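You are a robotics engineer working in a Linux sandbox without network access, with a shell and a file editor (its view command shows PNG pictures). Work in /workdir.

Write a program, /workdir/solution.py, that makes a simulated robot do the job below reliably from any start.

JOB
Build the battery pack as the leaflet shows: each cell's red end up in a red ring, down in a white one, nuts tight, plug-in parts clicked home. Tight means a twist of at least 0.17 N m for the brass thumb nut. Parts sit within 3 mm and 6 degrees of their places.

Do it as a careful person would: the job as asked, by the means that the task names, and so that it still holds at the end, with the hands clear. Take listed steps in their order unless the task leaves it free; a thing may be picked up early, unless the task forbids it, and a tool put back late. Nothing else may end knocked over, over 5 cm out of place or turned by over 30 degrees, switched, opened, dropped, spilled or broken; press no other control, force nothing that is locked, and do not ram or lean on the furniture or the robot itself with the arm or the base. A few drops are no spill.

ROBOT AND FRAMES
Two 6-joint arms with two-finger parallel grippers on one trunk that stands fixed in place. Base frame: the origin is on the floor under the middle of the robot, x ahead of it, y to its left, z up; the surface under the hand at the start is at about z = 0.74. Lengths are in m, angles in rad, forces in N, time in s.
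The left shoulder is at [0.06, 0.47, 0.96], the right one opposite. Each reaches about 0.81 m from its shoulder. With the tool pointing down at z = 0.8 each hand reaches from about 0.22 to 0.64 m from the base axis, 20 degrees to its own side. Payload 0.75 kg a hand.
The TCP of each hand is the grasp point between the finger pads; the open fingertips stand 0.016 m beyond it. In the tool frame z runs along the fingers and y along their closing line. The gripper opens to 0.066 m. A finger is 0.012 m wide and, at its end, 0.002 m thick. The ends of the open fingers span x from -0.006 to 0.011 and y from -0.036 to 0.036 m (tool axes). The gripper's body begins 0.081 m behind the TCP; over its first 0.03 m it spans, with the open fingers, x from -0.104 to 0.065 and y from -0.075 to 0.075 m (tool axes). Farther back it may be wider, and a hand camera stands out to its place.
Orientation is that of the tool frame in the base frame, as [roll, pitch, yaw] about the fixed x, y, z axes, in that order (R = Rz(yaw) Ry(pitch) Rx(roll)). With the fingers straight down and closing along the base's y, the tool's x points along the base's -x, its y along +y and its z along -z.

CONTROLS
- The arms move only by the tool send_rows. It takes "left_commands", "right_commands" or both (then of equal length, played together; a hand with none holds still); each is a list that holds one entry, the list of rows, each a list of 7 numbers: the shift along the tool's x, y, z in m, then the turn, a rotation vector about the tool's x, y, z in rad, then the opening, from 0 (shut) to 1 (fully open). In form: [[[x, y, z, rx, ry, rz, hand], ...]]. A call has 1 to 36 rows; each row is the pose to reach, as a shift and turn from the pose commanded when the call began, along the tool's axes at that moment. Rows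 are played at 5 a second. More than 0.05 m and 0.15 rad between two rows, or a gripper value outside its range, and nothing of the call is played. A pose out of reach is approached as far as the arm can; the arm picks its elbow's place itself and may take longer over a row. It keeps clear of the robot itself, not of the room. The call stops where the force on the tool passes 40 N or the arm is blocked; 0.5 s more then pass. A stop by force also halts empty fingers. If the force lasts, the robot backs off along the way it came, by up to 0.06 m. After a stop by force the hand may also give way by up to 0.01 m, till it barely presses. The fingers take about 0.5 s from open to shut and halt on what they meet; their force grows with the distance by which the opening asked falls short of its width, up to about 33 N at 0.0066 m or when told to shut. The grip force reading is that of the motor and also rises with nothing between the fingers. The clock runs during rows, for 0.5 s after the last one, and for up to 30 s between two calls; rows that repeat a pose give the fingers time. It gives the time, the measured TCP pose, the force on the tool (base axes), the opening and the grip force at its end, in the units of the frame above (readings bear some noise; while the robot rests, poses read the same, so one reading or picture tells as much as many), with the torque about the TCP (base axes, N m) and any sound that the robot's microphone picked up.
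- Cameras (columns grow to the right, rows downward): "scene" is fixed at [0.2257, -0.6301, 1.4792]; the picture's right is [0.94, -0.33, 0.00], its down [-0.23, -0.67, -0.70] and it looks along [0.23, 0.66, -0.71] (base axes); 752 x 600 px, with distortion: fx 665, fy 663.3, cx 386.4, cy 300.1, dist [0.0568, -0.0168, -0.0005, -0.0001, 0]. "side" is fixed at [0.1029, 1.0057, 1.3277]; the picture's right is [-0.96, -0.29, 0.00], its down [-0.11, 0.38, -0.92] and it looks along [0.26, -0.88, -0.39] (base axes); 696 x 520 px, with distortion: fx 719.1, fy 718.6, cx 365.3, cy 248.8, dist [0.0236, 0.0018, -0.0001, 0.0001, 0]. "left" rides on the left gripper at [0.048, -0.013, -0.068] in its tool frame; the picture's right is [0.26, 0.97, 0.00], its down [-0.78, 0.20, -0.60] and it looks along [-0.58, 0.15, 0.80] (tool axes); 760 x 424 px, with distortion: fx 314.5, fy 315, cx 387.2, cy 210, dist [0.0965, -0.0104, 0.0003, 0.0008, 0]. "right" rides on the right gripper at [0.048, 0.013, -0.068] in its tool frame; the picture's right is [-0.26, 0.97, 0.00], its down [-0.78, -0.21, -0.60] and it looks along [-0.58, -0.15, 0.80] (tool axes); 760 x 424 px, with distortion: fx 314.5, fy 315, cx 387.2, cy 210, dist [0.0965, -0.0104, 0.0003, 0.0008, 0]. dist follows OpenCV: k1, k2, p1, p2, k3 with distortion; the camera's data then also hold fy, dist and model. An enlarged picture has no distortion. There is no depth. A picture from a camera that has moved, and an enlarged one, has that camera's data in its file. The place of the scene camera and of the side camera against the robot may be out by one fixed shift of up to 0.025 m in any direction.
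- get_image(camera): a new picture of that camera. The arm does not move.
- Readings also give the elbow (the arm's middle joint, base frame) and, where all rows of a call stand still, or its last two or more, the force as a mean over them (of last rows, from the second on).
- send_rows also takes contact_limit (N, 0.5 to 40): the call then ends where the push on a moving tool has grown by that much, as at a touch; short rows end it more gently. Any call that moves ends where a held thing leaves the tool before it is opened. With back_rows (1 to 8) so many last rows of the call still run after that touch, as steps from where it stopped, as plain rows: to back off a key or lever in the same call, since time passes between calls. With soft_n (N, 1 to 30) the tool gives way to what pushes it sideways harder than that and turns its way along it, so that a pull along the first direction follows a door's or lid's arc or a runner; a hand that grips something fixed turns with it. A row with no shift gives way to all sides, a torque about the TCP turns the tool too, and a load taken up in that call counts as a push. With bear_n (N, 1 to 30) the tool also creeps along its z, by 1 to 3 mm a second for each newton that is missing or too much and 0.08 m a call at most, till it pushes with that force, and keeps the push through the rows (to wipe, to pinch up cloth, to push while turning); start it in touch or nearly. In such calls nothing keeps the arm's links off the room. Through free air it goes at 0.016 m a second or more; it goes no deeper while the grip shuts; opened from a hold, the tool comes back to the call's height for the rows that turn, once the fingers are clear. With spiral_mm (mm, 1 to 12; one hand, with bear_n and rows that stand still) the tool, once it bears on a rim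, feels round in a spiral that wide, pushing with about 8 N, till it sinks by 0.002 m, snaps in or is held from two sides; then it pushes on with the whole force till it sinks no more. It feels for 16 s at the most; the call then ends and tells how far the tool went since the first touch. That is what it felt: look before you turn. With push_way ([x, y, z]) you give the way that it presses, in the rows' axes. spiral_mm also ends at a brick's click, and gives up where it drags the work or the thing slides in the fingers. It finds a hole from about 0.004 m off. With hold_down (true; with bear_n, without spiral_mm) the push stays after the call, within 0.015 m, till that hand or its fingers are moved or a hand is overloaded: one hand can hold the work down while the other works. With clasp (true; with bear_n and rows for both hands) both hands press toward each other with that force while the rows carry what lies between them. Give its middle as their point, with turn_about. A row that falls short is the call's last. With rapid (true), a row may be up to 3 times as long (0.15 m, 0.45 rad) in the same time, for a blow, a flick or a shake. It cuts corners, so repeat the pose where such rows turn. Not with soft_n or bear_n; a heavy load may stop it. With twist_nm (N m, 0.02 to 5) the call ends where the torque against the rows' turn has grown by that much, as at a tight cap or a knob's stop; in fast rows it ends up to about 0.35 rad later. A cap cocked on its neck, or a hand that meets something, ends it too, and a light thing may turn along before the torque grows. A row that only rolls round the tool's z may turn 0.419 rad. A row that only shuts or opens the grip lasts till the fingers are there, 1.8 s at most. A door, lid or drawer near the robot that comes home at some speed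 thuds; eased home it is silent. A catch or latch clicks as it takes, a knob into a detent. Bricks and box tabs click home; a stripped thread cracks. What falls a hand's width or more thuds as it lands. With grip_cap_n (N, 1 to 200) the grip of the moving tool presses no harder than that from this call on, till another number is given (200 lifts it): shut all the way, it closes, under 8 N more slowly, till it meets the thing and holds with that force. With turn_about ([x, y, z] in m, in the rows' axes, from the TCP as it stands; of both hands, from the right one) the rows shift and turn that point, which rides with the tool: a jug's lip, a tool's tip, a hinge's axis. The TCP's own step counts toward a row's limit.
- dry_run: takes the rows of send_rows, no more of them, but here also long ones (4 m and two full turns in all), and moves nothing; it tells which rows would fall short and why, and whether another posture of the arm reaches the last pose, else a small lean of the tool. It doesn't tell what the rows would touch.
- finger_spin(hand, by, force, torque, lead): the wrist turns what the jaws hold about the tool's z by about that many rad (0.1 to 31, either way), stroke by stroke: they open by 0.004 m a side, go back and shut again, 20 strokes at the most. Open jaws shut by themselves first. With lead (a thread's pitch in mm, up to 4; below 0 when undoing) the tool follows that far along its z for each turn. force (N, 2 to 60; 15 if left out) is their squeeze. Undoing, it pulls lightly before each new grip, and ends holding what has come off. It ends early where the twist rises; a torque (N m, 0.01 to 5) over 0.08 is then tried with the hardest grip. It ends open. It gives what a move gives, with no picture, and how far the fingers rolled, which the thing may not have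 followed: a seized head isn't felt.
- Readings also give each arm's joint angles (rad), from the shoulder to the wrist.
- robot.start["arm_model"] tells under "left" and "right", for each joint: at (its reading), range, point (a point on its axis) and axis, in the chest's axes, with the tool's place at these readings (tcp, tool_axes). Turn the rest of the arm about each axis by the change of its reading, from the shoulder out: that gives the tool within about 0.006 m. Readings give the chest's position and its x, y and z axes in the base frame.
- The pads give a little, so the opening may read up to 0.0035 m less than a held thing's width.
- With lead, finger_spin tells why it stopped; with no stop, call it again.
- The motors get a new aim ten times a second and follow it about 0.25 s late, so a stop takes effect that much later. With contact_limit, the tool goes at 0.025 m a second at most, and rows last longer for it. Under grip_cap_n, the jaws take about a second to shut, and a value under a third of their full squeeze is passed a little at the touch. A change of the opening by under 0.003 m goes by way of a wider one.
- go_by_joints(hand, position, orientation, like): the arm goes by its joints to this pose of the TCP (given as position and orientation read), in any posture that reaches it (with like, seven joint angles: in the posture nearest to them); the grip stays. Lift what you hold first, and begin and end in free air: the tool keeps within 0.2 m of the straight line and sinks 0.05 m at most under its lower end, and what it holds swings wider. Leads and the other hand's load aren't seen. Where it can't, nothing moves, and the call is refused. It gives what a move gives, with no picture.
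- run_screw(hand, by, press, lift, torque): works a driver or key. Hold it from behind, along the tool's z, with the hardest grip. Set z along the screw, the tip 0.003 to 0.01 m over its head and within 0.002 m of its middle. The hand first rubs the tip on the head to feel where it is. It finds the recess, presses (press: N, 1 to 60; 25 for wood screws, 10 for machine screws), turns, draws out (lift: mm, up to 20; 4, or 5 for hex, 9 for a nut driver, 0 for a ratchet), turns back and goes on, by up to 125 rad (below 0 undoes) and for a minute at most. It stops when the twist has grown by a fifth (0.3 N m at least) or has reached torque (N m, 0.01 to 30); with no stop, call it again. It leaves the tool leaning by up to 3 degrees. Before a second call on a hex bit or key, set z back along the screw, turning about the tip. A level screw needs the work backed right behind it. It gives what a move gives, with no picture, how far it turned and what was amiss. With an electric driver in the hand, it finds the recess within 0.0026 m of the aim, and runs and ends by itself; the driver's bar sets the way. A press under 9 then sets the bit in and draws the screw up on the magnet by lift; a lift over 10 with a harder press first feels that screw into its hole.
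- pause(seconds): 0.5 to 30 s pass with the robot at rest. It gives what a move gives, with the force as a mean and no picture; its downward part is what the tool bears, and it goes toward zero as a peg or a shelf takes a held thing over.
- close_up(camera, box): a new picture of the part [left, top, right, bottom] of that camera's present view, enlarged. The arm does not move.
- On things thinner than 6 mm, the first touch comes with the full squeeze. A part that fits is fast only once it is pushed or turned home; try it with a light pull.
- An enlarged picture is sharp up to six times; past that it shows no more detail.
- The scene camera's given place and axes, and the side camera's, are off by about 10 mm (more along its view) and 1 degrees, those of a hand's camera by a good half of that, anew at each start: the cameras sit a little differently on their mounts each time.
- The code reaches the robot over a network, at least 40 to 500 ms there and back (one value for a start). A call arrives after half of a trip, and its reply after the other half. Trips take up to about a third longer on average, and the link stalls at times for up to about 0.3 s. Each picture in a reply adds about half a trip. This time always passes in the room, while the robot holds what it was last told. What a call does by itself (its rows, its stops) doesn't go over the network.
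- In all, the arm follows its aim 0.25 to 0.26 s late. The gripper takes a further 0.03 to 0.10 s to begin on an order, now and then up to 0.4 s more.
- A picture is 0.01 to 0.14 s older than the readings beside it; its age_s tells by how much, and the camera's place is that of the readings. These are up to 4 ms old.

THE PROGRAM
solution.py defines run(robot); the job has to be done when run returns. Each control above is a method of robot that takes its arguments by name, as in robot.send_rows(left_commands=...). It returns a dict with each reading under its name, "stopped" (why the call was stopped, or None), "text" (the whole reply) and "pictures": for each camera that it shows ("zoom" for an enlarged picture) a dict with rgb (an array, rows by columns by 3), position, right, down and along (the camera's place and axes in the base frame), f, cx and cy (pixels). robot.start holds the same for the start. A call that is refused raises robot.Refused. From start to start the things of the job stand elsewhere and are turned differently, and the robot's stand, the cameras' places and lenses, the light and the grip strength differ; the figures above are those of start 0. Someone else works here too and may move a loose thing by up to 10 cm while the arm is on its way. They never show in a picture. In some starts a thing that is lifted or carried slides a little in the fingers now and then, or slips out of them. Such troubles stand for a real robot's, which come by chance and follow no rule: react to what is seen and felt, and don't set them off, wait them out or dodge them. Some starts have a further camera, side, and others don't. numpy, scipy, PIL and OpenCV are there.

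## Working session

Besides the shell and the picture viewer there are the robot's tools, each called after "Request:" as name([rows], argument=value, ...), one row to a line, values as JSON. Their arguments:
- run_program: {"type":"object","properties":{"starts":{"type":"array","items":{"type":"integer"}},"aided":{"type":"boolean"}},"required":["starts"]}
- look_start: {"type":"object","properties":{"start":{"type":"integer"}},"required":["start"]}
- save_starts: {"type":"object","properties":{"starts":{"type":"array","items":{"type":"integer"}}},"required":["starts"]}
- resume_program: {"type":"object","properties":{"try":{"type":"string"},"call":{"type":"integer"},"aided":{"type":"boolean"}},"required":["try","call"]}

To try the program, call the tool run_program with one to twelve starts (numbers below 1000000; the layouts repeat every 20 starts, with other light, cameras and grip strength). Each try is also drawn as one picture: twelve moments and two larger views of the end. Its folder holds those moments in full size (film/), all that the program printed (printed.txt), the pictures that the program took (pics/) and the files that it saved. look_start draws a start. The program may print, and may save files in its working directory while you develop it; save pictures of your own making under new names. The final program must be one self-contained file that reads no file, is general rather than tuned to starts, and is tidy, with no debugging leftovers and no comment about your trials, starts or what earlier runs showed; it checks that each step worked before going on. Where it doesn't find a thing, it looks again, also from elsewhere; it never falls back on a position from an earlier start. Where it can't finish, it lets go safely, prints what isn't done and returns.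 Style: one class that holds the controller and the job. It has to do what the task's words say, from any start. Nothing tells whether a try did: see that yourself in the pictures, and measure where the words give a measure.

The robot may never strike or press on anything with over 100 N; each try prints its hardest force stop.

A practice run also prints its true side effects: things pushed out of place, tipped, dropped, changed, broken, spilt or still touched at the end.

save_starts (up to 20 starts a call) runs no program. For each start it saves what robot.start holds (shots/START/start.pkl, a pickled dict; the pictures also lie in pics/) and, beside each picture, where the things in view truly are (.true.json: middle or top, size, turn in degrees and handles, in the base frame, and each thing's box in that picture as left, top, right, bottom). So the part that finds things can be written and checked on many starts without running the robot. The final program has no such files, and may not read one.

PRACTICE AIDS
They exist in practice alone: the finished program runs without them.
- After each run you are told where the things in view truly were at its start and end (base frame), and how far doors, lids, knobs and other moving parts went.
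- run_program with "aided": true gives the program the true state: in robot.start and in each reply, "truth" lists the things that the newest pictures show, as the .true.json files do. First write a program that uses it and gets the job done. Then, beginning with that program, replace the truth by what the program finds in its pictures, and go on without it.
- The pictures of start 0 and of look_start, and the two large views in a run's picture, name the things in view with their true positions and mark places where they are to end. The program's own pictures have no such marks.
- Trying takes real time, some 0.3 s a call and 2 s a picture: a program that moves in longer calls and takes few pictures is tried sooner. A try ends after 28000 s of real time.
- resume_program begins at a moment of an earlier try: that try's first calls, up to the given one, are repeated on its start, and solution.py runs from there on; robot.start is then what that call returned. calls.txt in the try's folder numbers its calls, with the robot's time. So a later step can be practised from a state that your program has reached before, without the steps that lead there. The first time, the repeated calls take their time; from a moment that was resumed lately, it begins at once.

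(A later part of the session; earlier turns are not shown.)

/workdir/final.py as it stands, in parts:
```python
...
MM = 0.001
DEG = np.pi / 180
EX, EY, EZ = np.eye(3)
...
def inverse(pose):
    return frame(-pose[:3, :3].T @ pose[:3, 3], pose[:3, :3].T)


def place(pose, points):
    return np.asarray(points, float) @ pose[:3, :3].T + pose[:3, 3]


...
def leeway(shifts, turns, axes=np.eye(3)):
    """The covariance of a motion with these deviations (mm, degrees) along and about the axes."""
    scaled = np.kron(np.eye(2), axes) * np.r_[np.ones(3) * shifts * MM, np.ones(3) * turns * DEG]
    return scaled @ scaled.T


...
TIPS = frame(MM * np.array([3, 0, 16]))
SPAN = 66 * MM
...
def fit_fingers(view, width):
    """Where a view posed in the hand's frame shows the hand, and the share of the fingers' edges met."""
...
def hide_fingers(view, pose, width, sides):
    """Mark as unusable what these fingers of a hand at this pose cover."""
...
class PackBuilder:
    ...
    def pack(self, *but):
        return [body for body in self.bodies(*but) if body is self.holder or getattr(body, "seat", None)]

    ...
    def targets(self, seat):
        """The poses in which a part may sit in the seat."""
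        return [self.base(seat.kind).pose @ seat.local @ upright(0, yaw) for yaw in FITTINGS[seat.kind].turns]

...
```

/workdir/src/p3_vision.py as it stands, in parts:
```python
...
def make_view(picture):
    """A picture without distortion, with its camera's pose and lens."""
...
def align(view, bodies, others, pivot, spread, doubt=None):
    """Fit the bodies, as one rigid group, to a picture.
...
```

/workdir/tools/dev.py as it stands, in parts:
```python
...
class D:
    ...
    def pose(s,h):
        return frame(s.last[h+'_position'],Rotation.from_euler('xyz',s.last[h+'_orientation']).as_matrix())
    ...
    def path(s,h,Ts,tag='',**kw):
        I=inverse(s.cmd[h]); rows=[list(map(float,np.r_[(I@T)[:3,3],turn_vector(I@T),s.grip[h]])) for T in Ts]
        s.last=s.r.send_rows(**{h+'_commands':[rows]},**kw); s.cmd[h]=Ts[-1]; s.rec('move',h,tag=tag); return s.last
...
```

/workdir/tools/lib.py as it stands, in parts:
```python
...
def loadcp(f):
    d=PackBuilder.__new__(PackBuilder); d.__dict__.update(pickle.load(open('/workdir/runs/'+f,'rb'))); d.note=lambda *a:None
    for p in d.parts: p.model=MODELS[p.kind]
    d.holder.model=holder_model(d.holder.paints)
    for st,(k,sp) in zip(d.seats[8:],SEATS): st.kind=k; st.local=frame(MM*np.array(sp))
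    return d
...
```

```bash
cd /workdir; cat tools/devrun.py; echo ------; cat tools/show.py; echo -----; cat tools/lib.py | head -60; tail -32 runs/043_start483/calls.txt | tr '\n' ';'; ls runs/043_start483/pics | sort -n | tail -12 | tr '\n' ' '
```

```text
# development harness: logs calls, saves views and checkpoints
import pickle,json,glob,sys,time,os,traceback,shutil
os.makedirs('src',exist_ok=True)
for f in sorted(glob.glob('/workdir/src/p[0-9]*.py')): shutil.copy(f,'src/')
SRC=''.join(open(f).read()+'\n' for f in sorted(glob.glob('src/p[0-9]*.py')))
open('all.py','w').write(SRC)
exec(compile(SRC,'all.py','exec'))
np.set_printoptions(precision=1,suppress=True,linewidth=200)
cv2.setNumThreads(1)
U6=np.r_[[MM]*3,[DEG]*3]
def kind_of(b): return getattr(b,'kind',None) or min(STANDS,key=lambda k:abs(STANDS[k].radius-b.model.radius))+' stand'
FITS=[]; align0=align
def align(view,bodies,others,pivot,spread,doubt=None):
    r=align0(view,bodies,others,pivot,spread,doubt)
    pack=lambda bs:[(kind_of(b),b.pose,getattr(b,'paints',None) or ['white']*8) for b in bs]
    FITS.append(dict(view=view.name,pose=view.pose,bodies=pack(bodies),others=pack(others),pivot=pivot,spread=spread,doubt=doubt,result=vars(r).copy(),why=sys._getframe(2).f_code.co_name))
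    return r
shifted0=shifted
def shifted(bodies,change): return [Record(**{**vars(b),'pose':change@b.pose}) for b in bodies]
class Dev(PackBuilder):
    def __init__(s,robot,resume=None):
        s.clicks=0; s.seen=set(); s.n=0; s.t=0; s.nv=0; s.logf=open('log.txt','w'); s.trace=[]; s.t0=time.time()
        if resume is None: super().__init__(robot)
        else:
            now=robot.start.get('time') or robot.pause(seconds=.5)['time']
            f=sorted(glob.glob(resume),key=lambda g:abs(pickle.load(open(g,'rb'))['t']-now))
            s.__dict__.update(pickle.load(open(f[0],'rb'))); s.robot=robot; s.reply=robot.start; s.take_readings(robot.start)
            for p in s.parts: p.model=MODELS[p.kind]
            s.holder.model=holder_model(s.holder.paints)
            for st,(k,sp) in zip(s.seats[8:],SEATS): st.kind=k; st.local=frame(MM*np.array(sp))
            for st in s.seats: st.height=getattr(st,'height',0); st.tight=getattr(st,'tight',False)
            for a in s.arms: a.free_sag=getattr(a,'free_sag',a.sag)
            s.home=getattr(s,'home',s.holder.pose)
            s.note('resumed',f[0])
    def note(s,*a):
        print('%d t%.0f'%(s.n,s.t),*[round(float(x),2) if isinstance(x,(float,np.floating)) else x for x in a],file=s.logf,flush=True)
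    def call(s,control,**k):
        r=super().call(control,**k); s.n+=1; s.t=r.get('time',s.t); s.reply=r if 'left_force' in r else getattr(s,'reply',None)
        x=[l for l in r['text'].split('\n') if l.strip() and not l.startswith(('left_','right_','chest','time')) and 'joints allow' not in l]
        if control not in('get_image','close_up') and (r.get('stopped') or tuple(x) not in s.seen or 'heard' in r['text']): s.note('REPLY',control,r.get('stopped'),'|',x); s.seen.add(tuple(x))
        if 'truth' in r: s.truth=r['truth']
        return r
    def drive(s,arm,path,learning=1.0,**k):
        a0=arm.angles; sag=arm.sag.copy(); fr=arm.ways.copy()
        r=super().drive(arm,path,learning,**k); free=learning>0
        s.trace.append(dict(n=s.n,side=arm.side,start=a0,path=np.array(path),end=arm.angles,sent=arm.sent,sag=sag,fr=fr,free=free,miss=offset(arm.pose,hand_pose(arm.chain,arm.errors,path[-1])),F=r[arm.side+'_force'],M=r[arm.side+'_ft_torque']))
        return r
    def look(s,arm,points=None,margin=10*MM):
        v=super().look(arm,points,margin); bodies=(); v.name='v%04d'%s.n
        pickle.dump(dict(png=cv2.imencode('.png',v.rgb[:,:,::-1],[16,1])[1],usable=cv2.imencode('.png',v.usable)[1],focal=v.focal,centre=v.centre,pose=v.pose,side=arm.side,hand=arm.pose,width=arm.width,mat=arm.mat,level=s.level,angles=arm.angles,
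            bodies=[(kind_of(b),b.pose,any(b is c for c in bodies),getattr(b,'paints',None)) for b in s.bodies()]),open(v.name+'.pkl','wb'))
        return v
    def checkpoint(s,name):
        d={k:v for k,v in s.__dict__.items() if k not in('robot','logf','trace','reply','t0')}
        pickle.dump(d,open('cp_%s.pkl'%name,'wb')); s.note('CHECKPOINT',name,'time',s.t,'real %.0f cpu %.0f'%(time.time()-s.t0,time.process_time()))
    def finish(s):
        pickle.dump(s.trace,open('trace.pkl','wb')); pickle.dump(FITS,open('fits.pkl','wb')); s.checkpoint('end')
def dev(robot,body,resume=None):
    d=Dev(robot,resume)
    try: body(d)
    except Exception:
        d.note(traceback.format_exc()); print(traceback.format_exc().splitlines()[-1])
    d.finish()
------
exec(open('/workdir/tools/lib.py').read())
# show.py run cols scale v1 v2:kind run/v3:kind ...
ims=[]
for a in sys.argv[4:]:
    r=sys.argv[1]
    if '/' in a: r,a=a.split('/')
    run=glob.glob('/workdir/runs/%s'%r)[0] if os.path.isdir('/workdir/runs/'+r) else glob.glob('/workdir/runs/%s*'%r)[0]
    n,_,kind=a.partition(':')
    v=loadv('%s/v%04d.pkl'%(run,int(n)))
    if kind:
        bs=[b for b in v.bodies if b.kind in kind.split(',') or kind=='all']; im=overlay(v,bs,[b for b in v.bodies if not any(b is c for c in bs)])
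    else: im=v.rgb[:,:,::-1].copy()
    ims.append(label(im,n))
mont(ims,int(sys.argv[2]),sc=float(sys.argv[3]))
-----
import pickle,json,glob,sys,time,os
PARTS=sorted(glob.glob('/workdir/src/p[0-9]*.py'))
exec(compile(''.join(open(f).read()+'\n' for f in PARTS),'all','exec'))
np.set_printoptions(precision=2,suppress=True,linewidth=200)
def rd(r,h): return frame(r[h+'_position'],Rotation.from_euler('xyz',r[h+'_orientation']).as_matrix())
def overlay(v,bodies,others=(),sc=1,reach=3):
    e=expected_edges(v,bodies,others); im=cv2.resize(v.rgb[:,:,::-1].copy(),None,fx=sc,fy=sc,interpolation=cv2.INTER_CUBIC)
    if len(e.points):
        s,w=find_edges(v,e,reach)
        for p,a,b in zip(e.pixels,s,w):
            cv2.circle(im,tuple((((p+.5)*sc-.5)*16).astype(int)),12,(0,255,0) if b>0 and abs(a)<1 else (0,255,255) if b>0 else (255,0,255),-1,cv2.LINE_AA,4)
    return im
def mont(ims,cols,out='/workdir/v/m.png',sc=1):
    h=max(i.shape[0] for i in ims); w=max(i.shape[1] for i in ims); rows=-(-len(ims)//cols)
    M=np.zeros((rows*h,cols*w,3),np.uint8)
    for k,i in enumerate(ims): M[k//cols*h:k//cols*h+i.shape[0],k%cols*w:k%cols*w+i.shape[1]]=i
    cv2.imwrite(out,cv2.resize(M,None,fx=sc,fy=sc,interpolation=cv2.INTER_AREA))
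U6=np.r_[[MM]*3,[DEG]*3]
def loadv(f):
    d=pickle.load(open(f,'rb')); rgb=np.ascontiguousarray(cv2.imdecode(d['png'],1)[:,:,::-1])
    v=Record(**d); v.rgb=rgb; v.usable=cv2.imdecode(d['usable'],0); v.colour=cv2.GaussianBlur(rgb.astype(np.float32)@OPPONENT.T,(0,0),0.8)
    v.bodies=[Record(kind=k,pose=p,aim=a,model=holder_model(pt) if k=='holder' else STANDS[k[:-6]] if k.endswith('stand') else MODELS[k]) for k,p,a,pt in d['bodies']]
    return v
def label(im,t):
    im=np.ascontiguousarray(im); cv2.putText(im,t,(5,22),0,0.7,(0,255,255),2); return im
def plot(series,out='/workdir/v/m.png',w=1400,h=150):
    ims=[]
    for name,*ys in series:
        im=np.full((h,w,3),255,np.uint8); lo=min(np.min(y) for y in ys); hi=max(np.max(y) for y in ys)+1e-9
        f=lambda y:np.c_[60+np.arange(len(y))*(w-70)/len(y),h-8-(np.array(y)-lo)/(hi-lo)*(h-16)].astype(np.int32)
        if lo<0<hi: cv2.line(im,(60,f([0])[0,1]),(w,f([0])[0,1]),(200,200,200))
        for y,c in zip(ys,[(200,0,0),(0,0,220),(0,150,0),(0,0,0)]):
            cv2.polylines(im,[f(y)],False,c,1,cv2.LINE_AA)
            for p in f(y): cv2.circle(im,tuple(map(int,p)),2,c,-1)
        for t,yy in(('%.1f'%hi,14),(name,h//2),('%.1f'%lo,h-4)): cv2.putText(im,t,(2,yy),0,.45,(0,0,0))
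        im[-1]=0; ims.append(im)
    cv2.imwrite(out,np.vstack(ims))
def unpack(bs): return [Record(kind=k,pose=p,paints=pt,model=holder_model(pt) if k=='holder' else STANDS[k[:-6]] if k.endswith('stand') else MODELS[k]) for k,p,pt in bs]
def loadfits(run):
    run='/workdir/runs/'+run; out=[]
    for f in pickle.load(open(run+'/fits.pkl','rb')):
        f=Record(**f); f.file='%s/%s.pkl'%(run,f.view); f.n=int(f.view[1:]); f.kind=f.bodies[0][0]; out.append(f)
    return out
def fitcase(f):
    v=loadv(f.file); v.pose=f.pose; return v,unpack(f.bodies),unpack(f.others)
def loadcp(f):
    d=PackBuilder.__new__(PackBuilder); d.__dict__.update(pickle.load(open('/workdir/runs/'+f,'rb'))); d.note=lambda *a:None
    for p in d.parts: p.model=MODELS[p.kind]
    d.holder.model=holder_model(d.holder.paints)
    for st,(k,sp) in zip(d.seats[8:],SEATS): st.kind=k; st.local=frame(MM*np.array(sp))
    return d
_loadv=loadv
def loadv(f):
    v=_loadv(f); run=os.path.dirname(f); n=int(os.path.basename(f)[1:5])
    if bytes(v.png[:4].ravel())[1:4]!=b'PNG':
        for k in sorted(range(n-2,n+12),key=lambda k:abs(k-n)):
            g='%s/pics/%03d_zoom.png'%(run,k)
            if os.path.exists(g):
                im=cv2.imread(g)[:,:,::-1]
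                if im.shape==v.rgb.shape and np.abs(im.astype(int)-v.rgb).mean()<6:
454 856.5 s send_rows;455 858.2 s send_rows;456 860.8 s send_rows;457 862.6 s send_rows;458 865.4 s send_rows;459 865.7 s close_up;460 869.4 s send_rows;461 869.7 s close_up;462 871.7 s send_rows;463 871.9 s close_up;464 873.9 s send_rows;465 875.3 s send_rows;466 876.6 s send_rows;467 878.0 s send_rows;468 879.8 s send_rows;469 881.7 s send_rows;470 884.3 s send_rows;471 886.1 s send_rows;472 888.9 s send_rows;473 889.2 s close_up;474 893.0 s send_rows;475 893.3 s close_up;476 895.3 s send_rows;477 895.5 s close_up;478 897.5 s send_rows;479 898.9 s send_rows;480 900.2 s send_rows;481 902.0 s send_rows;482 904.2 s send_rows;483 906.8 s send_rows;484 909.4 s send_rows;485 911.1 s send_rows;510_zoom.json 510_zoom.png 512_zoom.json 512_zoom.png 514_zoom.json 514_zoom.png 524_zoom.json 524_zoom.png 526_zoom.json 526_zoom.png 528_zoom.json 528_zoom.png 
```

```bash
cd /workdir && for d in runs/043_*; do echo $d $(stat -c %y $d/calls.txt | cut -c12-19) $(stat -c %y $d/solution.py | cut -c12-19) $(stat -c %y $d/pics/$(ls $d/pics | sort -n | head -1) | cut -c12-19); done; nproc; grep CHECKPOINT runs/040_start54/log.txt | awk '{print $4,$6,$8,$10}' | tr '\n' ';'
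cat > tools/pics.py <<'E'
import glob,os,cv2,sys,numpy as np
# pics.py cols width run/N ... or run/A-B
num=lambda f:int(os.path.basename(f).split('_')[0])
cols,W=int(sys.argv[1]),int(sys.argv[2]); H=int(W*0.6); tiles=[]
for a in sys.argv[3:]:
    r,n=a.split('/'); lo,_,hi=n.partition('-'); hi=hi or lo
    for f in sorted(glob.glob(f'/workdir/runs/{r}/pics/*.png'),key=num):
        if int(lo)<=num(f)<=int(hi):
            im=cv2.imread(f); h,w=im.shape[:2]; k=min(W/w,H/h); im=cv2.resize(im,None,fx=k,fy=k,interpolation=cv2.INTER_AREA)
            t=np.zeros((H,W,3),np.uint8); t[:im.shape[0],:im.shape[1]]=im[:H,:W]
            cv2.putText(t,r[4:]+' '+os.path.basename(f)[:-4],(4,16),0,0.5,(0,255,255),1); tiles.append(t)
while len(tiles)%cols: tiles.append(np.zeros_like(tiles[0]))
cv2.imwrite('/workdir/v/m.png',np.vstack([np.hstack(tiles[i:i+cols]) for i in range(0,len(tiles),cols)])); print(len(tiles))
E
python3 tools/pics.py 4 380 043_start483/408-472
```

```text
runs/043_start180 00:00:00 10:00:13 00:00:00
runs/043_start281 00:00:00 10:01:38 00:00:00
runs/043_start382 00:00:00 10:01:45 00:00:00
runs/043_start483 00:00:00 10:00:15 00:00:00
runs/043_start5084 00:00:00 10:00:57 00:00:00
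runs/043_start6085 00:00:00 10:01:42 00:00:00
runs/043_start7086 00:00:00 10:01:47 00:00:00
runs/043_start76 00:00:00 10:00:53 00:00:00
runs/043_start77 00:00:00 10:00:51 00:00:00
runs/043_start78 00:00:00 10:00:14 00:00:00
runs/043_start79 00:00:00 10:00:13 00:00:00
runs/043_start8087 00:00:00 10:00:55 00:00:00
2
prepared 104.5 205 30;seat0 172.2 302 33;seat1 284.6 444 38;seat2 365.6 560 40;seat3 437.6 664 44;seat4 510.2 765 48;seat5 595.4 876 52;seat6 668.2 971 56;seat7 737.2 1067 60;seat8 802.2 1182 65;seat9 842.8 1246 68;seat10 927.0 1365 83;seat11 977.2 1439 88;seat12 1019.4 1516 92;seat13 1099.4 1654 106;down 1655.3 3094 178;tight 1917.7 3595 223;seat14 1953.0 3664 225;seat15 1995.3 3758 229;seat16 2046.6 3863 240;end 2058.1 3873 241;16
```

View /workdir/v/m.png

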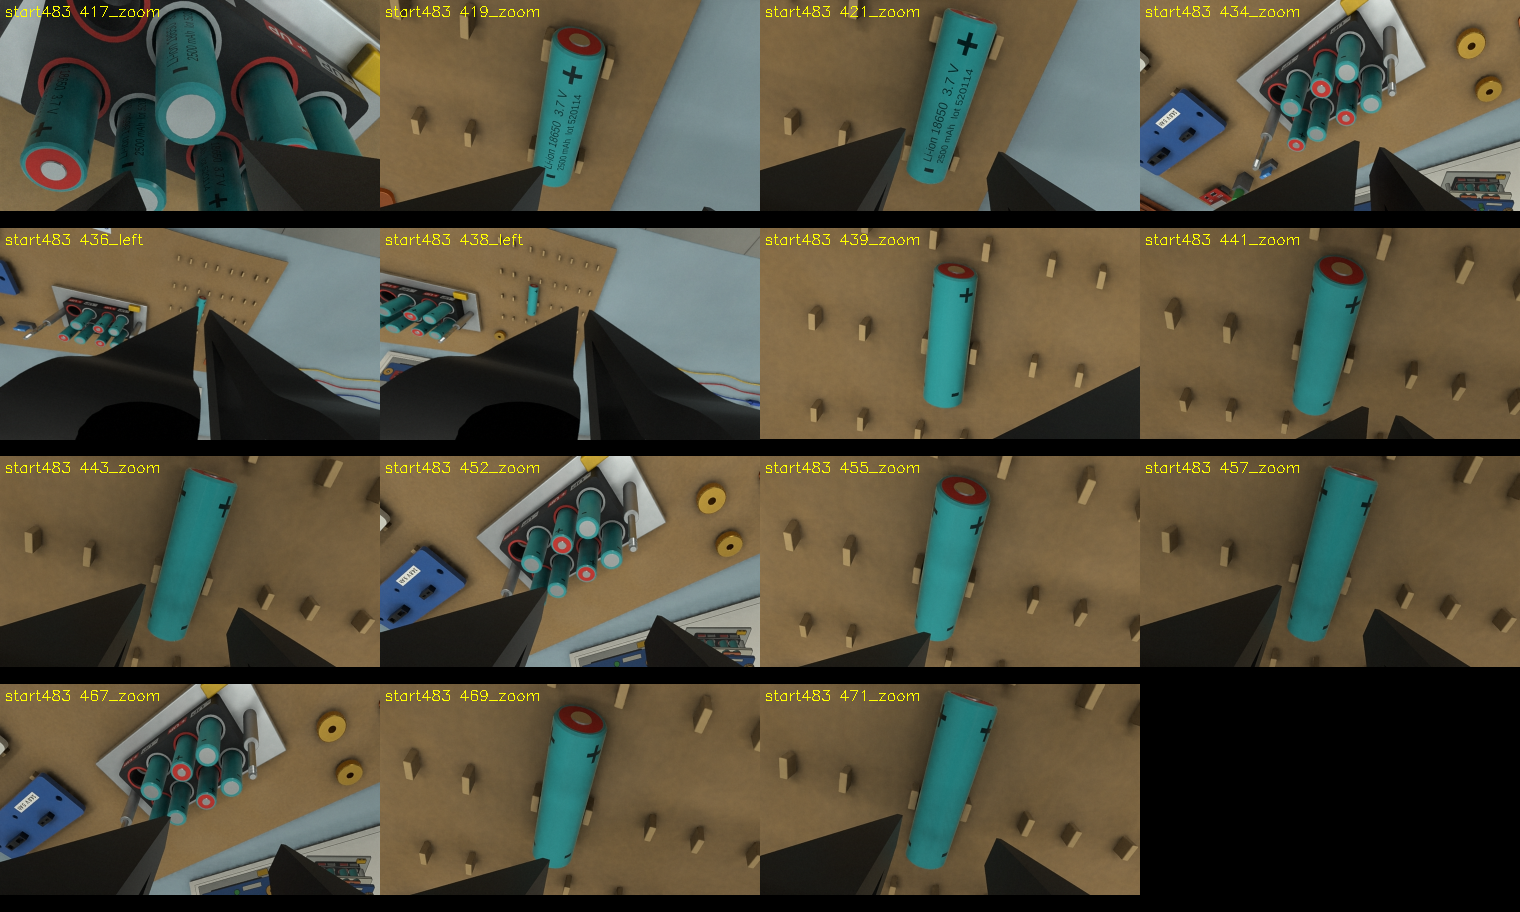

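```bash
cd /workdir && ls runs/043_start78/pics/*.png | sed 's/.*\///;s/_.*//' | sort -n | tail -36 | tr '\n' ' '; echo; sed -n '1040,1100p' runs/043_start78/calls.txt | awk '{printf "%s %s %s;",$1,$2,$4}'; echo; ls runs/043_start281/pics/*.png | sed 's/.*\///;s/_.*//' | sort -n | tail -22 | tr '\n' ' '; python3 tools/pics.py 4 400 043_start78/1100-1165
```

```text
1050 1051 1055 1056 1068 1077 1078 1083 1084 1096 1097 1101 1102 1113 1114 1117 1118 1131 1132 1136 1137 1149 1150 1154 1155 1160 1161 1166 1167 1185 1194 1204 1213 1222 1232 1241 
1040 2006.2 send_rows;1041 2007.1 go_by_joints;1042 2010.5 send_rows;1043 2012.7 send_rows;1044 2015.9 send_rows;1045 2016.0 close_up;1046 2017.2 close_up;1047 2019.7 send_rows;1048 2020.7 send_rows;1049 2020.7 close_up;1050 2021.9 close_up;1051 2024.5 send_rows;1052 2025.7 send_rows;1053 2026.9 send_rows;1054 2028.0 send_rows;1055 2036.2 send_rows;1056 2037.0 send_rows;1057 2039.0 send_rows;1058 2039.9 go_by_joints;1059 2043.7 send_rows;1060 2050.1 send_rows;1061 2053.6 send_rows;1062 2053.6 close_up;1063 2054.8 close_up;1064 2057.0 send_rows;1065 2058.3 send_rows;1066 2059.3 send_rows;1067 2059.3 close_up;1068 2060.3 close_up;1069 2062.5 send_rows;1070 2063.7 send_rows;1071 2064.9 send_rows;1072 2069.9 send_rows;1073 2070.7 send_rows;1074 2072.9 send_rows;1075 2074.2 send_rows;1076 2075.1 go_by_joints;1077 2079.0 send_rows;1078 2085.2 send_rows;1079 2088.4 send_rows;1080 2088.5 close_up;1081 2090.2 close_up;1082 2092.8 send_rows;1083 2094.0 send_rows;1084 2095.0 send_rows;1085 2095.0 close_up;1086 2096.3 close_up;1087 2102.3 send_rows;1088 2110.1 send_rows;1089 2111.3 send_rows;1090 2115.4 send_rows;1091 2115.5 close_up;1092 2116.6 close_up;1093 2120.9 send_rows;1094 2122.1 send_rows;1095 2123.3 send_rows;1096 2124.2 send_rows;1097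 2124.3 close_up;1098 2125.5 close_up;1099 2127.3 send_rows;1100 2128.4 send_rows;
1103 1106 1111 1118 1129 1133 1142 1152 1154 1165 1167 1179 1182 1192 1193 1198 1199 1209 1217 1218 1222 1223 16
```

View /workdir/v/m.png

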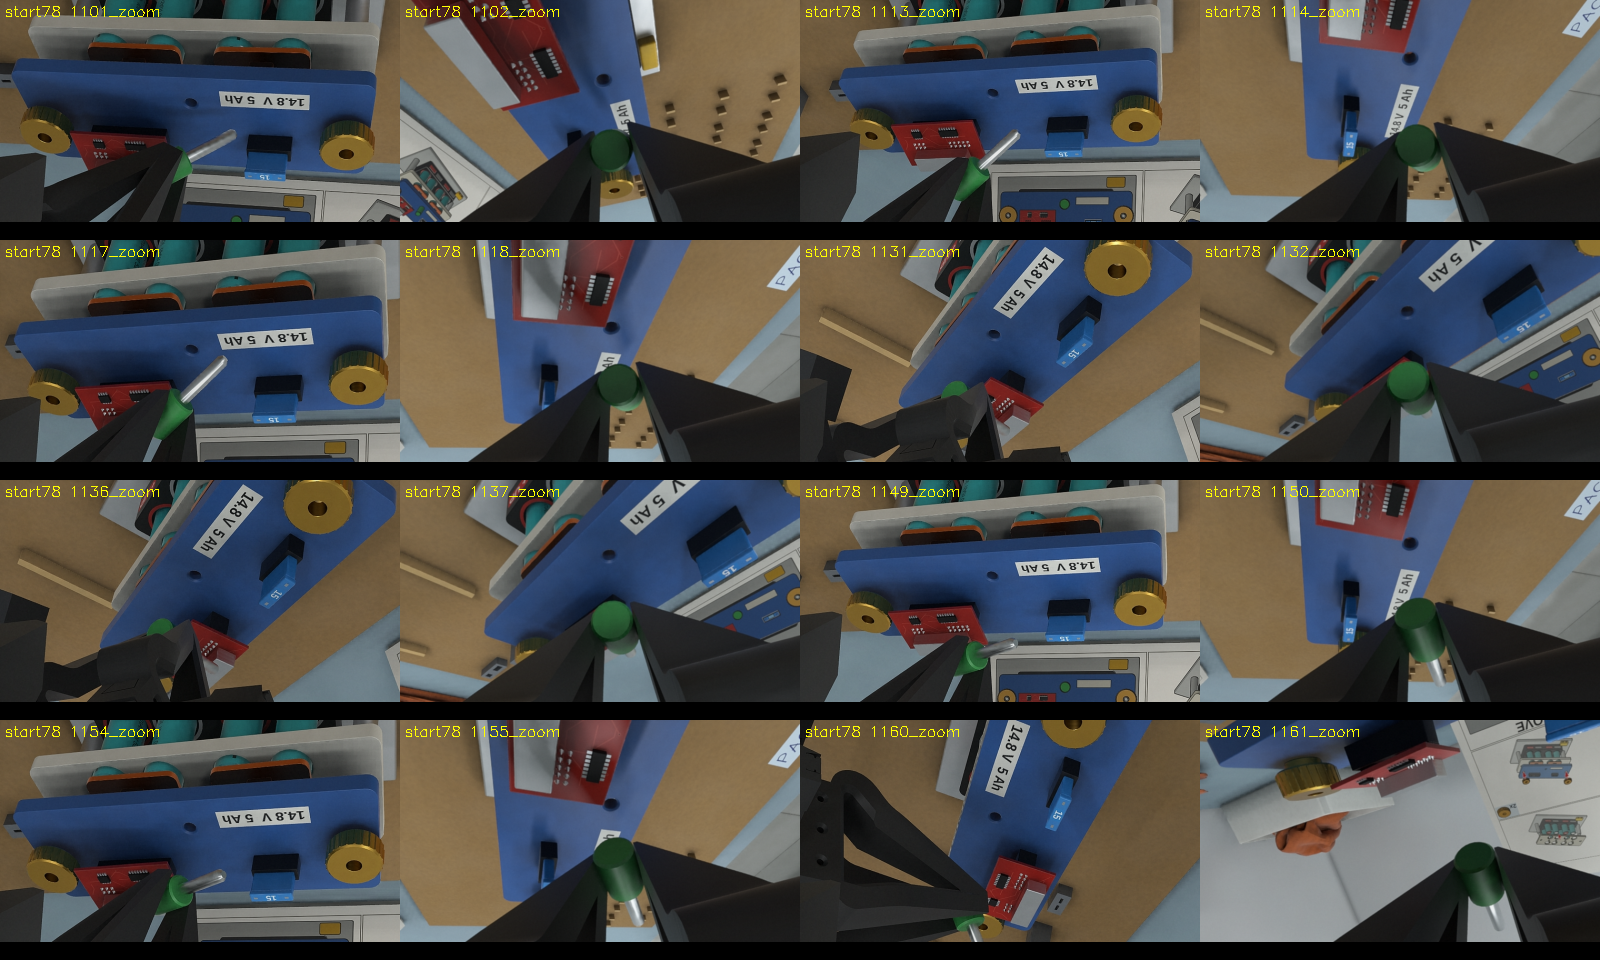

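```bash
cd /workdir && sed -n '1005,1040p' runs/043_start78/calls.txt | awk '{printf "%s %s %s;",$1,$2,$4}'; python3 tools/pics.py 4 400 043_start78/1068-1097 043_start281/1142 043_start281/1154 043_start281/1167 043_start281/1182 043_start76/1075-1100
```

```text
1005 1936.6 send_rows;1006 1939.0 send_rows;1007 1943.2 send_rows;1008 1946.4 send_rows;1009 1946.5 close_up;1010 1947.8 close_up;1011 1950.5 send_rows;1012 1951.7 send_rows;1013 1952.8 send_rows;1014 1953.8 send_rows;1015 1953.9 close_up;1016 1955.1 close_up;1017 1957.2 send_rows;1018 1958.4 send_rows;1019 1959.5 send_rows;1020 1960.7 send_rows;1021 1972.4 send_rows;1022 1973.4 send_rows;1023 1975.5 send_rows;1024 1976.5 go_by_joints;1025 1979.7 send_rows;1026 1981.3 send_rows;1027 1984.5 send_rows;1028 1984.6 close_up;1029 1985.8 close_up;1030 1988.0 send_rows;1031 1989.2 send_rows;1032 1990.2 send_rows;1033 1990.2 close_up;1034 1991.4 close_up;1035 1993.9 send_rows;1036 1995.1 send_rows;1037 1996.3 send_rows;1038 2003.7 send_rows;1039 2004.5 send_rows;1040 2006.2 send_rows;16
```

View /workdir/v/m.png

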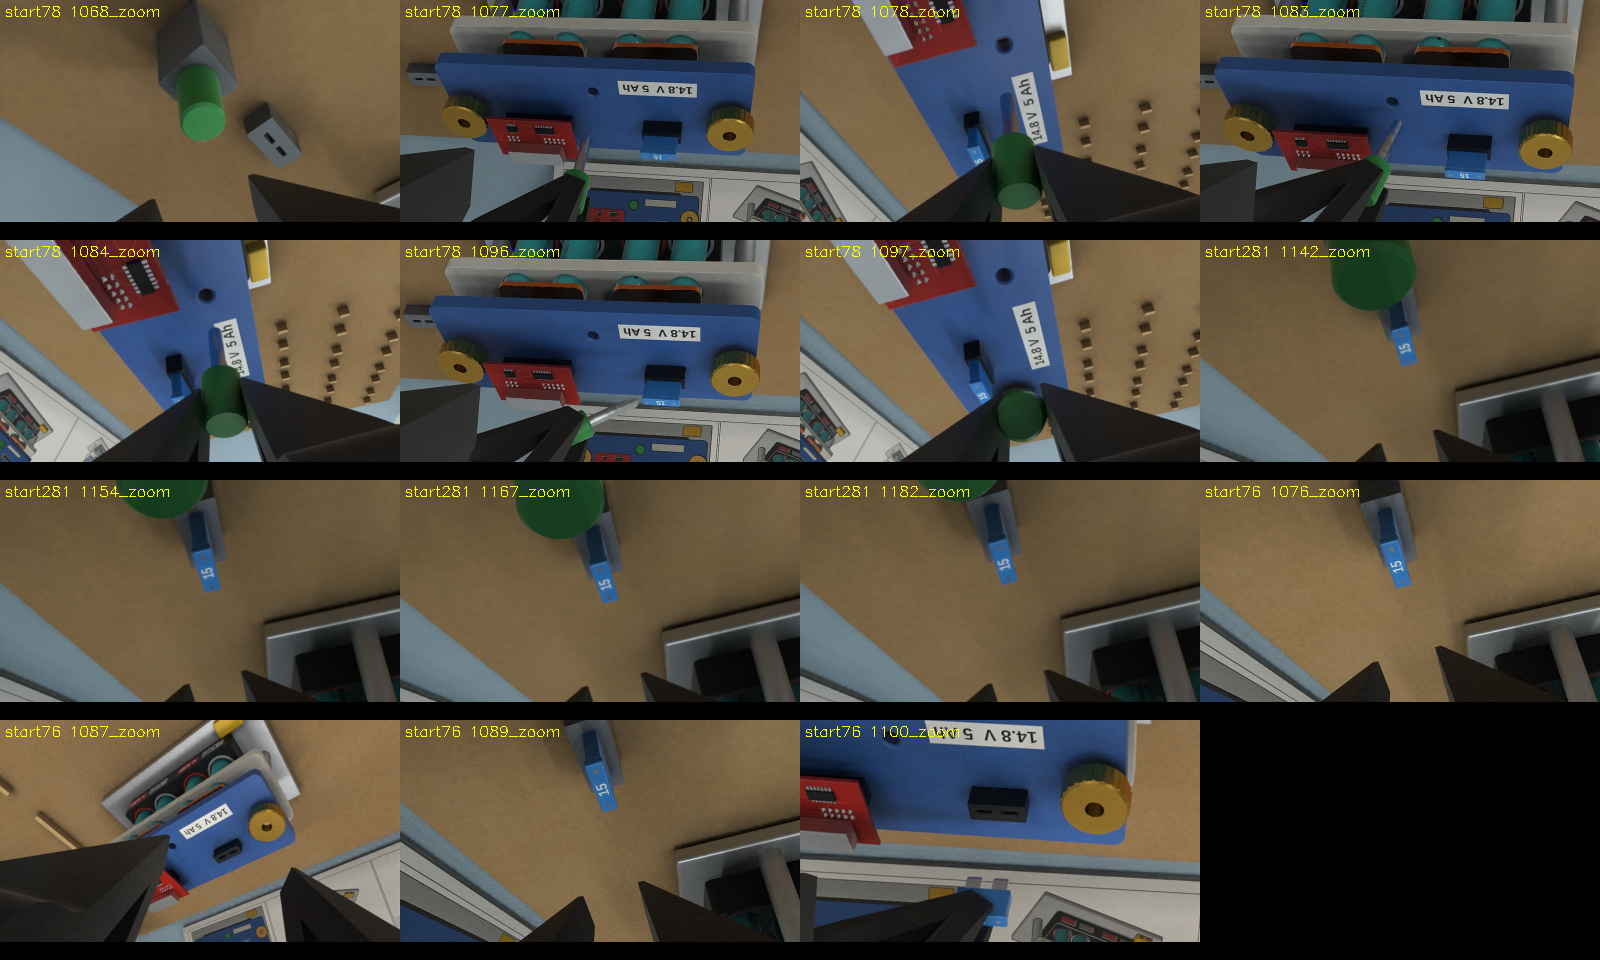

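```bash
cd /workdir && grep -n "self.note" src/p7*.py src/p8*.py | cut -c1-170; awk '/CHECKPOINT seat14/,/CHECKPOINT seat16/' runs/040_start55/log.txt | cut -c1-190 | head -60; for s in 46 48 54 55 56 57 58 59 60 61 62 63; do awk '/CHECKPOINT seat14/,/CHECKPOINT seat15/' runs/040_start$s/log.txt | grep -i "squeez\|grip " | head -2 | cut -c1-150; done
```

```text
src/p7_work.py:67:        self.note("gripped", part.kind, arm.width / MM)
src/p7_work.py:76:        self.note("hold", part.kind, arm.side, hold.merit, hold.width / MM, np.arccos(min(1, abs((part.pose @ inverse(hold.grip))[2, 2]))) / DEG, invers
src/p7_work.py:90:            self.note("CAUGHT", arm.width / MM, arm.opening / MM)
src/p7_work.py:100:                self.note("grip", arm.grip[:3, 3] / MM, arm.grip[:3, 2] / DEG)
src/p7_work.py:175:                    self.note("red end", end * cell.pose[:3, 2])
src/p7_work.py:195:        self.note("tilt", tilt / DEG)
src/p7_work.py:207:        self.note("red end", red_end(view, cell), up)
src/p7_work.py:247:        self.note("pack", view.name, whole.share, round(whole.count), steps(whole.change, pivot) / U6, np.sqrt(np.diag(whole.spread)) / U6)
src/p7_work.py:257:        self.note("base", view.name, own.share, round(own.count), steps(own.change, pivot) / U6, np.sqrt(np.diag(own.spread)) / U6)
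src/p7_work.py:312:                self.note("SWUNG", offset(arm.pose, goal) / U6)
src/p7_work.py:324:        self.note("entry")
src/p8_fasten.py:25:        self.note("nut pressed", miss / MM)
src/p8_fasten.py:51:        self.note("tighten", arm.side, hold.merit, np.arccos(abs(start[2, 2])) / DEG, bearing(start[:3, 1]) / DEG - 90)
src/p8_fasten.py:62:            self.note("REGRIP height", seat.height / MM, "miss", miss / MM, "holder", self.holder.pose[:2, 3] / MM, bearing(self.holder.pose[:3, 0]) /
src/p8_fasten.py:77:        self.note("STROKE", reply[arm.side + "_force"], list(reply[arm.side + "_ft_torque"]), reply[arm.side + "_grip_force"], options, reply["stopped
src/p8_fasten.py:99:        self.note("TIGHT", seat.tight)
src/p8_fasten.py:123:        self.note("entry")
src/p8_fasten.py:125:        self.note("felt", miss() / MM, self.clicks - clicks)
src/p8_fasten.py:128:            self.note("pressed", miss() / MM, self.clicks - clicks)
944 t1936 CHECKPOINT seat14 time 1936.1 real 3603 cpu 222
944 t1936 SEAT fuse [-36.2   8.   10.3] 1.0
944 t1936 hold fuse right 0.16 5.0 32.98 [ 2.7  0.  12.8]
947 t1943 fit v0947 fuse 0.94 59 [ 0.7  0.1 -0.2 -0.  -0.6 -1. ] [0.1 0.5 0.4 0.7 0.4 0.3]
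948 t1945   step right 23.33 [ 0.3  0.5 17.1 -0.1  0.1  0.1] [-2.4, -0.4, 3.2]
949 t1946   step right 9.4 [ 0.3  0.6  9.1 -0.  -0.   0.3] [0.7, 0.9, 3.4]
950 t1948   step right 6.0 [-0.5  1.1  2.9  0.2  0.3  0.1] [1.2, 0.3, 3.3]
951 t1949   step right 2.92 [-0.3  0.2 -1.1  0.1  0.   0. ] [-0.6, -0.3, 2.8]
952 t1951 gripped fuse 4.2
956 t1959 pack v0956 0.83 301 [ 0.1 -0.4 -0.4  0.  -0.   0.1] [0.2 0.1 0.2 0.1 0.1 0.1]
956 t1959 base v0956 0.85 140 [-0.1 -0.   0.1  0.1 -0.  -0.1] [0.2 0.1 0.2 0.1 0.1 0.1]
957 t1959 pack v0957 0.81 146 [-0.5  0.7  0.3 -0.   0.2 -0. ] [0.  0.1 0.1 0.2 0.2 0.1]
957 t1959 base v0957 0.96 109 [ 0.   0.1  0.1  0.   0.  -0. ] [0.  0.1 0.1 0.1 0.1 0.1]
957 t1959 fit v0956 fuse 0.9 65 [-0.  -0.   1.5 -0.8  0.  -0. ] [0.1 0.1 0.1 0.3 0.1 0.1]
957 t1959 grip [8.5 0.  8. ] [-31.9  -0.  -47.6]
958 t1962   step right 10.59 [ 2.2 -1.1  7.3  0.3  0.1 -0.3] [-3.8, -1.9, 2.2]
959 t1964   step right 7.29 [-0.5 -1.1 -3.1 -0.3  0.6 -0. ] [-10.9, -7.6, -0.8]
961 t1965 pack v0961 0.84 281 [ 0.5 -0.3 -0.2  0.2 -0.1  0. ] [0.2 0.1 0.2 0.1 0.1 0.1]
961 t1965 base v0961 0.89 148 [-0.1  0.   0.1  0.  -0.  -0. ] [0.2 0.1 0.2 0.1 0.1 0.1]
962 t1965 pack v0962 0.92 155 [-0.4  0.3  0.3  0.2  0.1 -0. ] [0.  0.1 0.1 0.1 0.2 0.1]
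962 t1965 base v0962 0.99 143 [ 0.  0. -0.  0.  0. -0.] [0.  0.1 0.1 0.1 0.1 0.1]
962 t1965 fit v0961 fuse 0.85 58 [-0.  -0.1 -0.2  0.3  0.  -0. ] [0.1 0.1 0.1 0.3 0.1 0.1]
962 t1965 grip [8.6 0.  8.2] [-31.6  -0.  -47.8]
963 t1968   step right 4.2 [ 0.8 -1.1  4.1 -0.2  0.3 -0.3] [4.7, 3.4, 3.3]
964 t1969   step right 2.5 [ 0.   0.5  2.6 -0.2  0.   0.1] [-3.5, -2.4, 1.9]
965 t1971   step right 2.5 [ 0.2  0.3  0.7 -0.2  0.   0.4] [-4.5, -3.9, 0.8]
965 t1971 entry
966 t1976 REPLY send_rows stopped in row 2 (right hand): it sank and bears again, or is held from two sides; the commanded pose is now the measured one | ['the right tool went since the firs
966 t1976 felt [6.2 5.4 0.5] 0
973 t1987 pack v0973 0.84 274 [ 0.4 -0.5 -0.3  0.2 -0.1  0.1] [0.2 0.1 0.2 0.1 0.1 0.1]
973 t1987 base v0973 0.9 146 [-0.  -0.   0.   0.   0.  -0.1] [0.2 0.1 0.2 0.1 0.1 0.1]
974 t1987 pack v0974 0.89 162 [-0.4  0.6  0.6  0.   0.2 -0.1] [0.  0.1 0.1 0.1 0.2 0.1]
974 t1987 base v0974 0.99 133 [0. 0. 0. 0. 0. 0.] [0.  0.1 0.1 0.1 0.1 0.1]
974 t1987 fit v0973 fuse 0.86 63 [-0.   0.1 -0.3 -0.7  0.  -0. ] [0.1 0.1 0.1 0.3 0.1 0.1]
974 t1987 grip [8.9 0.  8.4] [-32.2  -0.  -47.4]
975 t1990   step right 5.91 [-0.4  1.1  6.1 -0.2  0.3  0.4] [-5.8, -4.0, 1.2]
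976 t1992   step right 6.09 [-0.3  1.1  2.9 -0.2  0.2  0.3] [2.1, 1.7, 4.0]
977 t1993   step right 2.89 [-0.9  0.2 -2.  -0.3  0.4  0.2] [4.2, 2.7, 2.7]
979 t1994 pack v0979 0.82 273 [ 0.2 -0.5 -0.3  0.2 -0.   0.1] [0.2 0.1 0.2 0.1 0.1 0.1]
979 t1994 base v0979 0.89 145 [-0.   0.   0.1  0.1 -0.  -0. ] [0.2 0.1 0.2 0.1 0.1 0.1]
980 t1994 pack v0980 0.92 154 [-0.3  0.7  0.2  0.2  0.1 -0. ] [0.  0.1 0.1 0.1 0.1 0.1]
980 t1994 base v0980 0.99 141 [ 0.  0. -0.  0.  0. -0.] [0.  0.1 0.1 0.1 0.1 0.1]
980 t1994 fit v0979 fuse 0.89 65 [-0.   0.1  0.5  0.6  0.  -0. ] [0.1 0.1 0.1 0.3 0.1 0.1]
980 t1994 grip [8.4 0.1 8.1] [-31.7  -0.1 -47.7]
981 t1997   step right 5.16 [ 0.3 -0.1  5.2  0.2  0.3 -0.1] [3.4, 0.9, 3.1]
982 t1998   step right 2.85 [ 0.1 -0.7  1.3  0.2  0.1 -0.1] [3.8, 2.3, 2.9]
983 t2000   step right 2.0 [ 0.2 -0.6  1.   0.2  0.1 -0.1] [0.8, 1.2, 3.0]
983 t2000 entry
984 t2005 REPLY send_rows stopped in row 2 (right hand): it sank and bears again, or is held from two sides; the commanded pose is now the measured one | ['the right tool went since the firs
984 t2005 felt [1.1 0.6 0.9] 1
986 t2009 CHECKPOINT seat15 time 2009.2 real 3796 cpu 230
986 t2009 SEAT probe [  0. -14. -16.] 1.0
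986 t2009 hold probe right 0.69 13.0 17.96 [-1.5 -0.4 33.2]
990 t2022 fit v0990 probe 0.71 53 [ 1.  -0.1 -0.4 -0.  -0.2  0. ] [0.5 0.2 0.3 0.3 0.5 8. ]
991 t2024   step right 24.58 [-0.3  0.3 19.   0.1 -0.  -0.1] [-0.5, -0.6, 3.3]
992 t2026   step right 10.44 [-1.4  0.5  7.2 -0.   0.4  0.1] [-3.3, -1.7, 2.8]
993 t2027   step right 6.0 [ 1.4  1.4  3.9  0.2 -0.4  0.2] [0.8, 1.4, 3.0]
994 t2028   step right 3.88 [-1.2 -0.4 -3.3 -0.2  0.3  0.1] [-6.2, -2.8, 2.3]
995 t2030 gripped probe 11.6
999 t2040 pack v0999 0.77 505 [-0.2 -0.5  0.2 -0.   0.1 -0. ] [0.1 0.3 0.3 0.1 0.1 0.1]
1007 t2162 grip [ 6.6 -0.   9.1] [-30.3   0.  -48.6]
1012 t2168 grip [ 6.3 -0.1  8.9] [-29.9   0.1 -48.9]
1049 t2593 grip [ 8.7 -0.   8.2] [-28.1   0.  -50. ]
1054 t2600 grip [ 8.  -0.   7.1] [-27.9  -0.  -50.1]
969 t1976 grip [ 8.1 -0.   8.3] [-33.1   0.  -46.8]
974 t1982 grip [7.5 0.  7.9] [-32.9   0.  -46.9]
957 t1959 grip [8.5 0.  8. ] [-31.9  -0.  -47.6]
962 t1965 grip [8.6 0.  8.2] [-31.6  -0.  -47.8]
1004 t2149 grip [9.6 0.  6.8] [-33.5  -0.  -46.5]
1009 t2155 grip [9.3 0.  6.5] [-33.1  -0.1 -46.8]
1043 t2297 grip [7.4 0.  6.8] [-33.7  -0.  -46.3]
1049 t2304 grip [7.3 0.  6.5] [-33.6  -0.  -46.4]
972 t2040 grip [7.5 0.  7.5] [-34.9  -0.  -45.4]
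977 t2046 grip [7.6 0.  7.4] [-33.9  -0.  -46.2]
972 t2033 grip [ 8.6 -0.   9.3] [-33.5   0.  -46.5]
979 t2041 grip [ 8.5 -0.   9.1] [-33.5   0.  -46.5]
942 t2215 grip [12.7  0.   9.9] [-34.1  -0.  -46. ]
947 t2222 grip [ 7.6 -0.   4.3] [-32.7   0.  -47. ]
1013 t2226 grip [7.4 0.  7.4] [-34.1   0.  -46. ]
1018 t2233 grip [7.1 0.  7.1] [-34.2  -0.  -46. ]
988 t2083 grip [7.5 0.  7.1] [-33.5  -0.  -46.5]
993 t2089 grip [7.2 0.  6.6] [-33.4  -0.1 -46.6]
1011 t2194 grip [8.4 0.  6.2] [-33.7  -0.  -46.4]
1016 t2200 grip [7.7 0.  5.8] [-32.9  -0.  -46.9]
```

```bash
cd /workdir && ls runs/043_start78/pics | sort -n | head -14 | tr '\n' ' '; cat runs/043_start78/pics/$(ls runs/043_start78/pics | sort -n | grep 'right.json' | head -1) | cut -c1-400; echo; cat > tools/probeset.py <<'E'
exec(open('/workdir/tools/lib.py').read())
cv2.setNumThreads(1)
num=lambda f:int(os.path.basename(f).split('_')[0])
d=loadcp('040_start54/cp_seat15.pkl'); pack=d.pack(); seat=d.seats[-1]; seated=d.targets(seat)[0]
def pic(f):
    c=json.load(open(f[:-4]+'.json')); c['rgb']=cv2.imread(f)[:,:,::-1]; return make_view(c)
def register(v):
    best=None
    for doubt in ((25*MM,6*DEG*EZ),(45*MM,10*DEG*EZ)):
        r=align(v,pack,[],seated[:3,3],leeway(20,6),doubt)
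        if best is None or r.count>best.count: best=r
        if r.share>0.65: break
    v.pose=inverse(best.change)@v.pose
    r=align(v,pack,[],seated[:3,3],leeway(3,1.5)); v.pose=inverse(r.change)@v.pose
    return r.share
out=[]
runs=sorted(glob.glob('/workdir/runs/04[23]_*'))[int(sys.argv[1])::2]
for run in runs:
    if run.endswith(('382','483')): continue
    fs=sorted(glob.glob(run+'/pics/*.png'),key=num); eyes={}
    for arm in d.arms:
        v=pic([f for f in fs if f.endswith(arm.side+'.png')][0]); v.pose=inverse(TIPS)@arm.camera
        hand,share=fit_fingers(v,SPAN); eyes[arm.side]=inverse(hand)@v.pose
    ns=[num(f) for f in fs]
    pairs=[(fs[k],fs[k+1]) for k in range(len(fs)-1) if ns[k+1]==ns[k]+1]
    pairs=[p for p in pairs if num(p[0])>1070 and num(p[0])<1158] if run.endswith('start78') else pairs[-2:]
    for a,b in pairs:
        s,o=pic(a),pic(b); sh=register(s),register(o)
        hand=o.pose@inverse(eyes['right'])
        hide_fingers(o,hand,11.6*MM,(1,-1)); hide_fingers(s,s.pose@inverse(eyes['left']),SPAN,(1,-1))
        beside=place(inverse(hand),s.pose[:3,3])[1]
        hide_fingers(s,hand,11.6*MM,[k for k in (1,-1) if k*beside>0.04])
        print(run[-9:],num(a),np.array(sh),beside.round(2),np.arccos(-hand[2,2])/DEG,flush=True)
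        for v in (s,o): del v.colour
        out.append(dict(name=run.split('start')[1]+'/%d'%num(a),side=s,own=o,hand=hand,shares=sh))
pickle.dump(out,open('/workdir/v/probeset%s.pkl'%sys.argv[1],'wb'))
E
(python3 tools/probeset.py 0 > v/ps0.txt 2>&1 & python3 tools/probeset.py 1 > v/ps1.txt 2>&1; wait); cat v/ps0.txt v/ps1.txt | awk '{printf "%s; ", $0}' | sed 's/\.[0-9]\{6,\}//g; s/[0-9]*_*start//g'
```

```text
000_left.json 000_left.png 000_right.json 000_right.png 000_scene.json 000_scene.png 000_side.json 000_side.png 001_left.json 001_left.png 002_right.json 002_right.png 008_right.json 008_right.png {"position": [0.2244, -0.0824, 1.1331], "right": [0.2489, 0.9684, -0.0159], "down": [0.7822, -0.1913, 0.5928], "along": [0.571, -0.16, -0.8052], "f": 314.5, "cx": 387.2, "cy": 210.0, "fy": 315.0, "dist": [0.0965, -0.0104, 0.0003, 0.0008, 0], "model": "radial", "age_s": 0.017}

64 1211 [0.59 0.57] 0.22 20; 64 1216 [0.57 0.51] 0.22 22; 66 1134 [0.59 0.64] 0.21 20; 66 1139 [0.58 0.56] 0.22 20; 68 1174 [0.58 0.61] 0.21 21; 68 1179 [0.57 0.51] 0.22 21; 70 1144 [0.58 0.55] 0.22 24; 70 1151 [0.57 0.48] 0.22 24; 72 1071 [0.19 0.6 ] 0.2 24; 72 1076 [0.53 0.52] 0.21 23; 74 1061 [0.62 0.61] 0.21 24; 74 1066 [0.6  0.52] 0.22 24; 180 1131 [0.66 0.66] 0.21 24; 180 1136 [0.66 0.51] 0.21 24; 5084 1105 [0.62 0.54] 0.21 20; 5084 1111 [0.6  0.43] 0.21 21; 7086 1114 [0.66 0.51] 0.21 20; 7086 1119 [0.67 0.45] 0.21 20; 77 1070 [0.63 0.66] 0.21 23; 77 1075 [0.62 0.51] 0.21 24; 79 1136 [0.63 0.69] 0.2 24; 79 1141 [0.63 0.55] 0.21 24; 65 1042 [0.59 0.64] 0.22 21; 65 1046 [0.55 0.58] 0.22 21; 67 1150 [0.61 0.67] 0.21 26; 67 1156 [0.61 0.53] 0.21 28; 69 1099 [0.65 0.61] 0.21 20; 69 1104 [0.6  0.51] 0.21 21; 71 1108 [0.57 0.62] 0.2 24; 71 1113 [0.54 0.5 ] 0.21 23; 73 1114 [0.65 0.51] 0.21 20; 73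 1119 [0.61 0.48] 0.21 20; 75 1052 [0.55 0.55] 0.21 21; 75 1058 [0.59 0.44] 0.21 21; 281 1217 [0.63 0.71] 0.22 27; 281 1222 [0.58 0.55] 0.22 28; 6085 1107 [0.64 0.51] 0.21 17; 6085 1112 [0.61 0.42] 0.21 18; 76 1126 [0.59 0.62] 0.21 21; 76 1132 [0.58 0.52] 0.21 21; 78 1077 [0.55 0.53] 0.21 21; 78 1083 [0.54 0.52] 0.21 32; 78 1096 [0.57 0.63] 0.21 30; 78 1101 [0.53 0.48] 0.22 26; 78 1113 [0.55 0.58] 0.13 26; 78 1117 [0.52 0.44] 0.12 26; 78 1131 [0.5  0.46] 0.14 26; 78 1136 [0.48 0.47] 0.14 27; 78 1149 [0.58 0.65] 0.13 26; 78 1154 [0.55 0.54] 0.13 26; 8087 1029 [0.64 0.58] 0.21 27; 8087 1035 [0.64 0.17] 0.22 15; 
```

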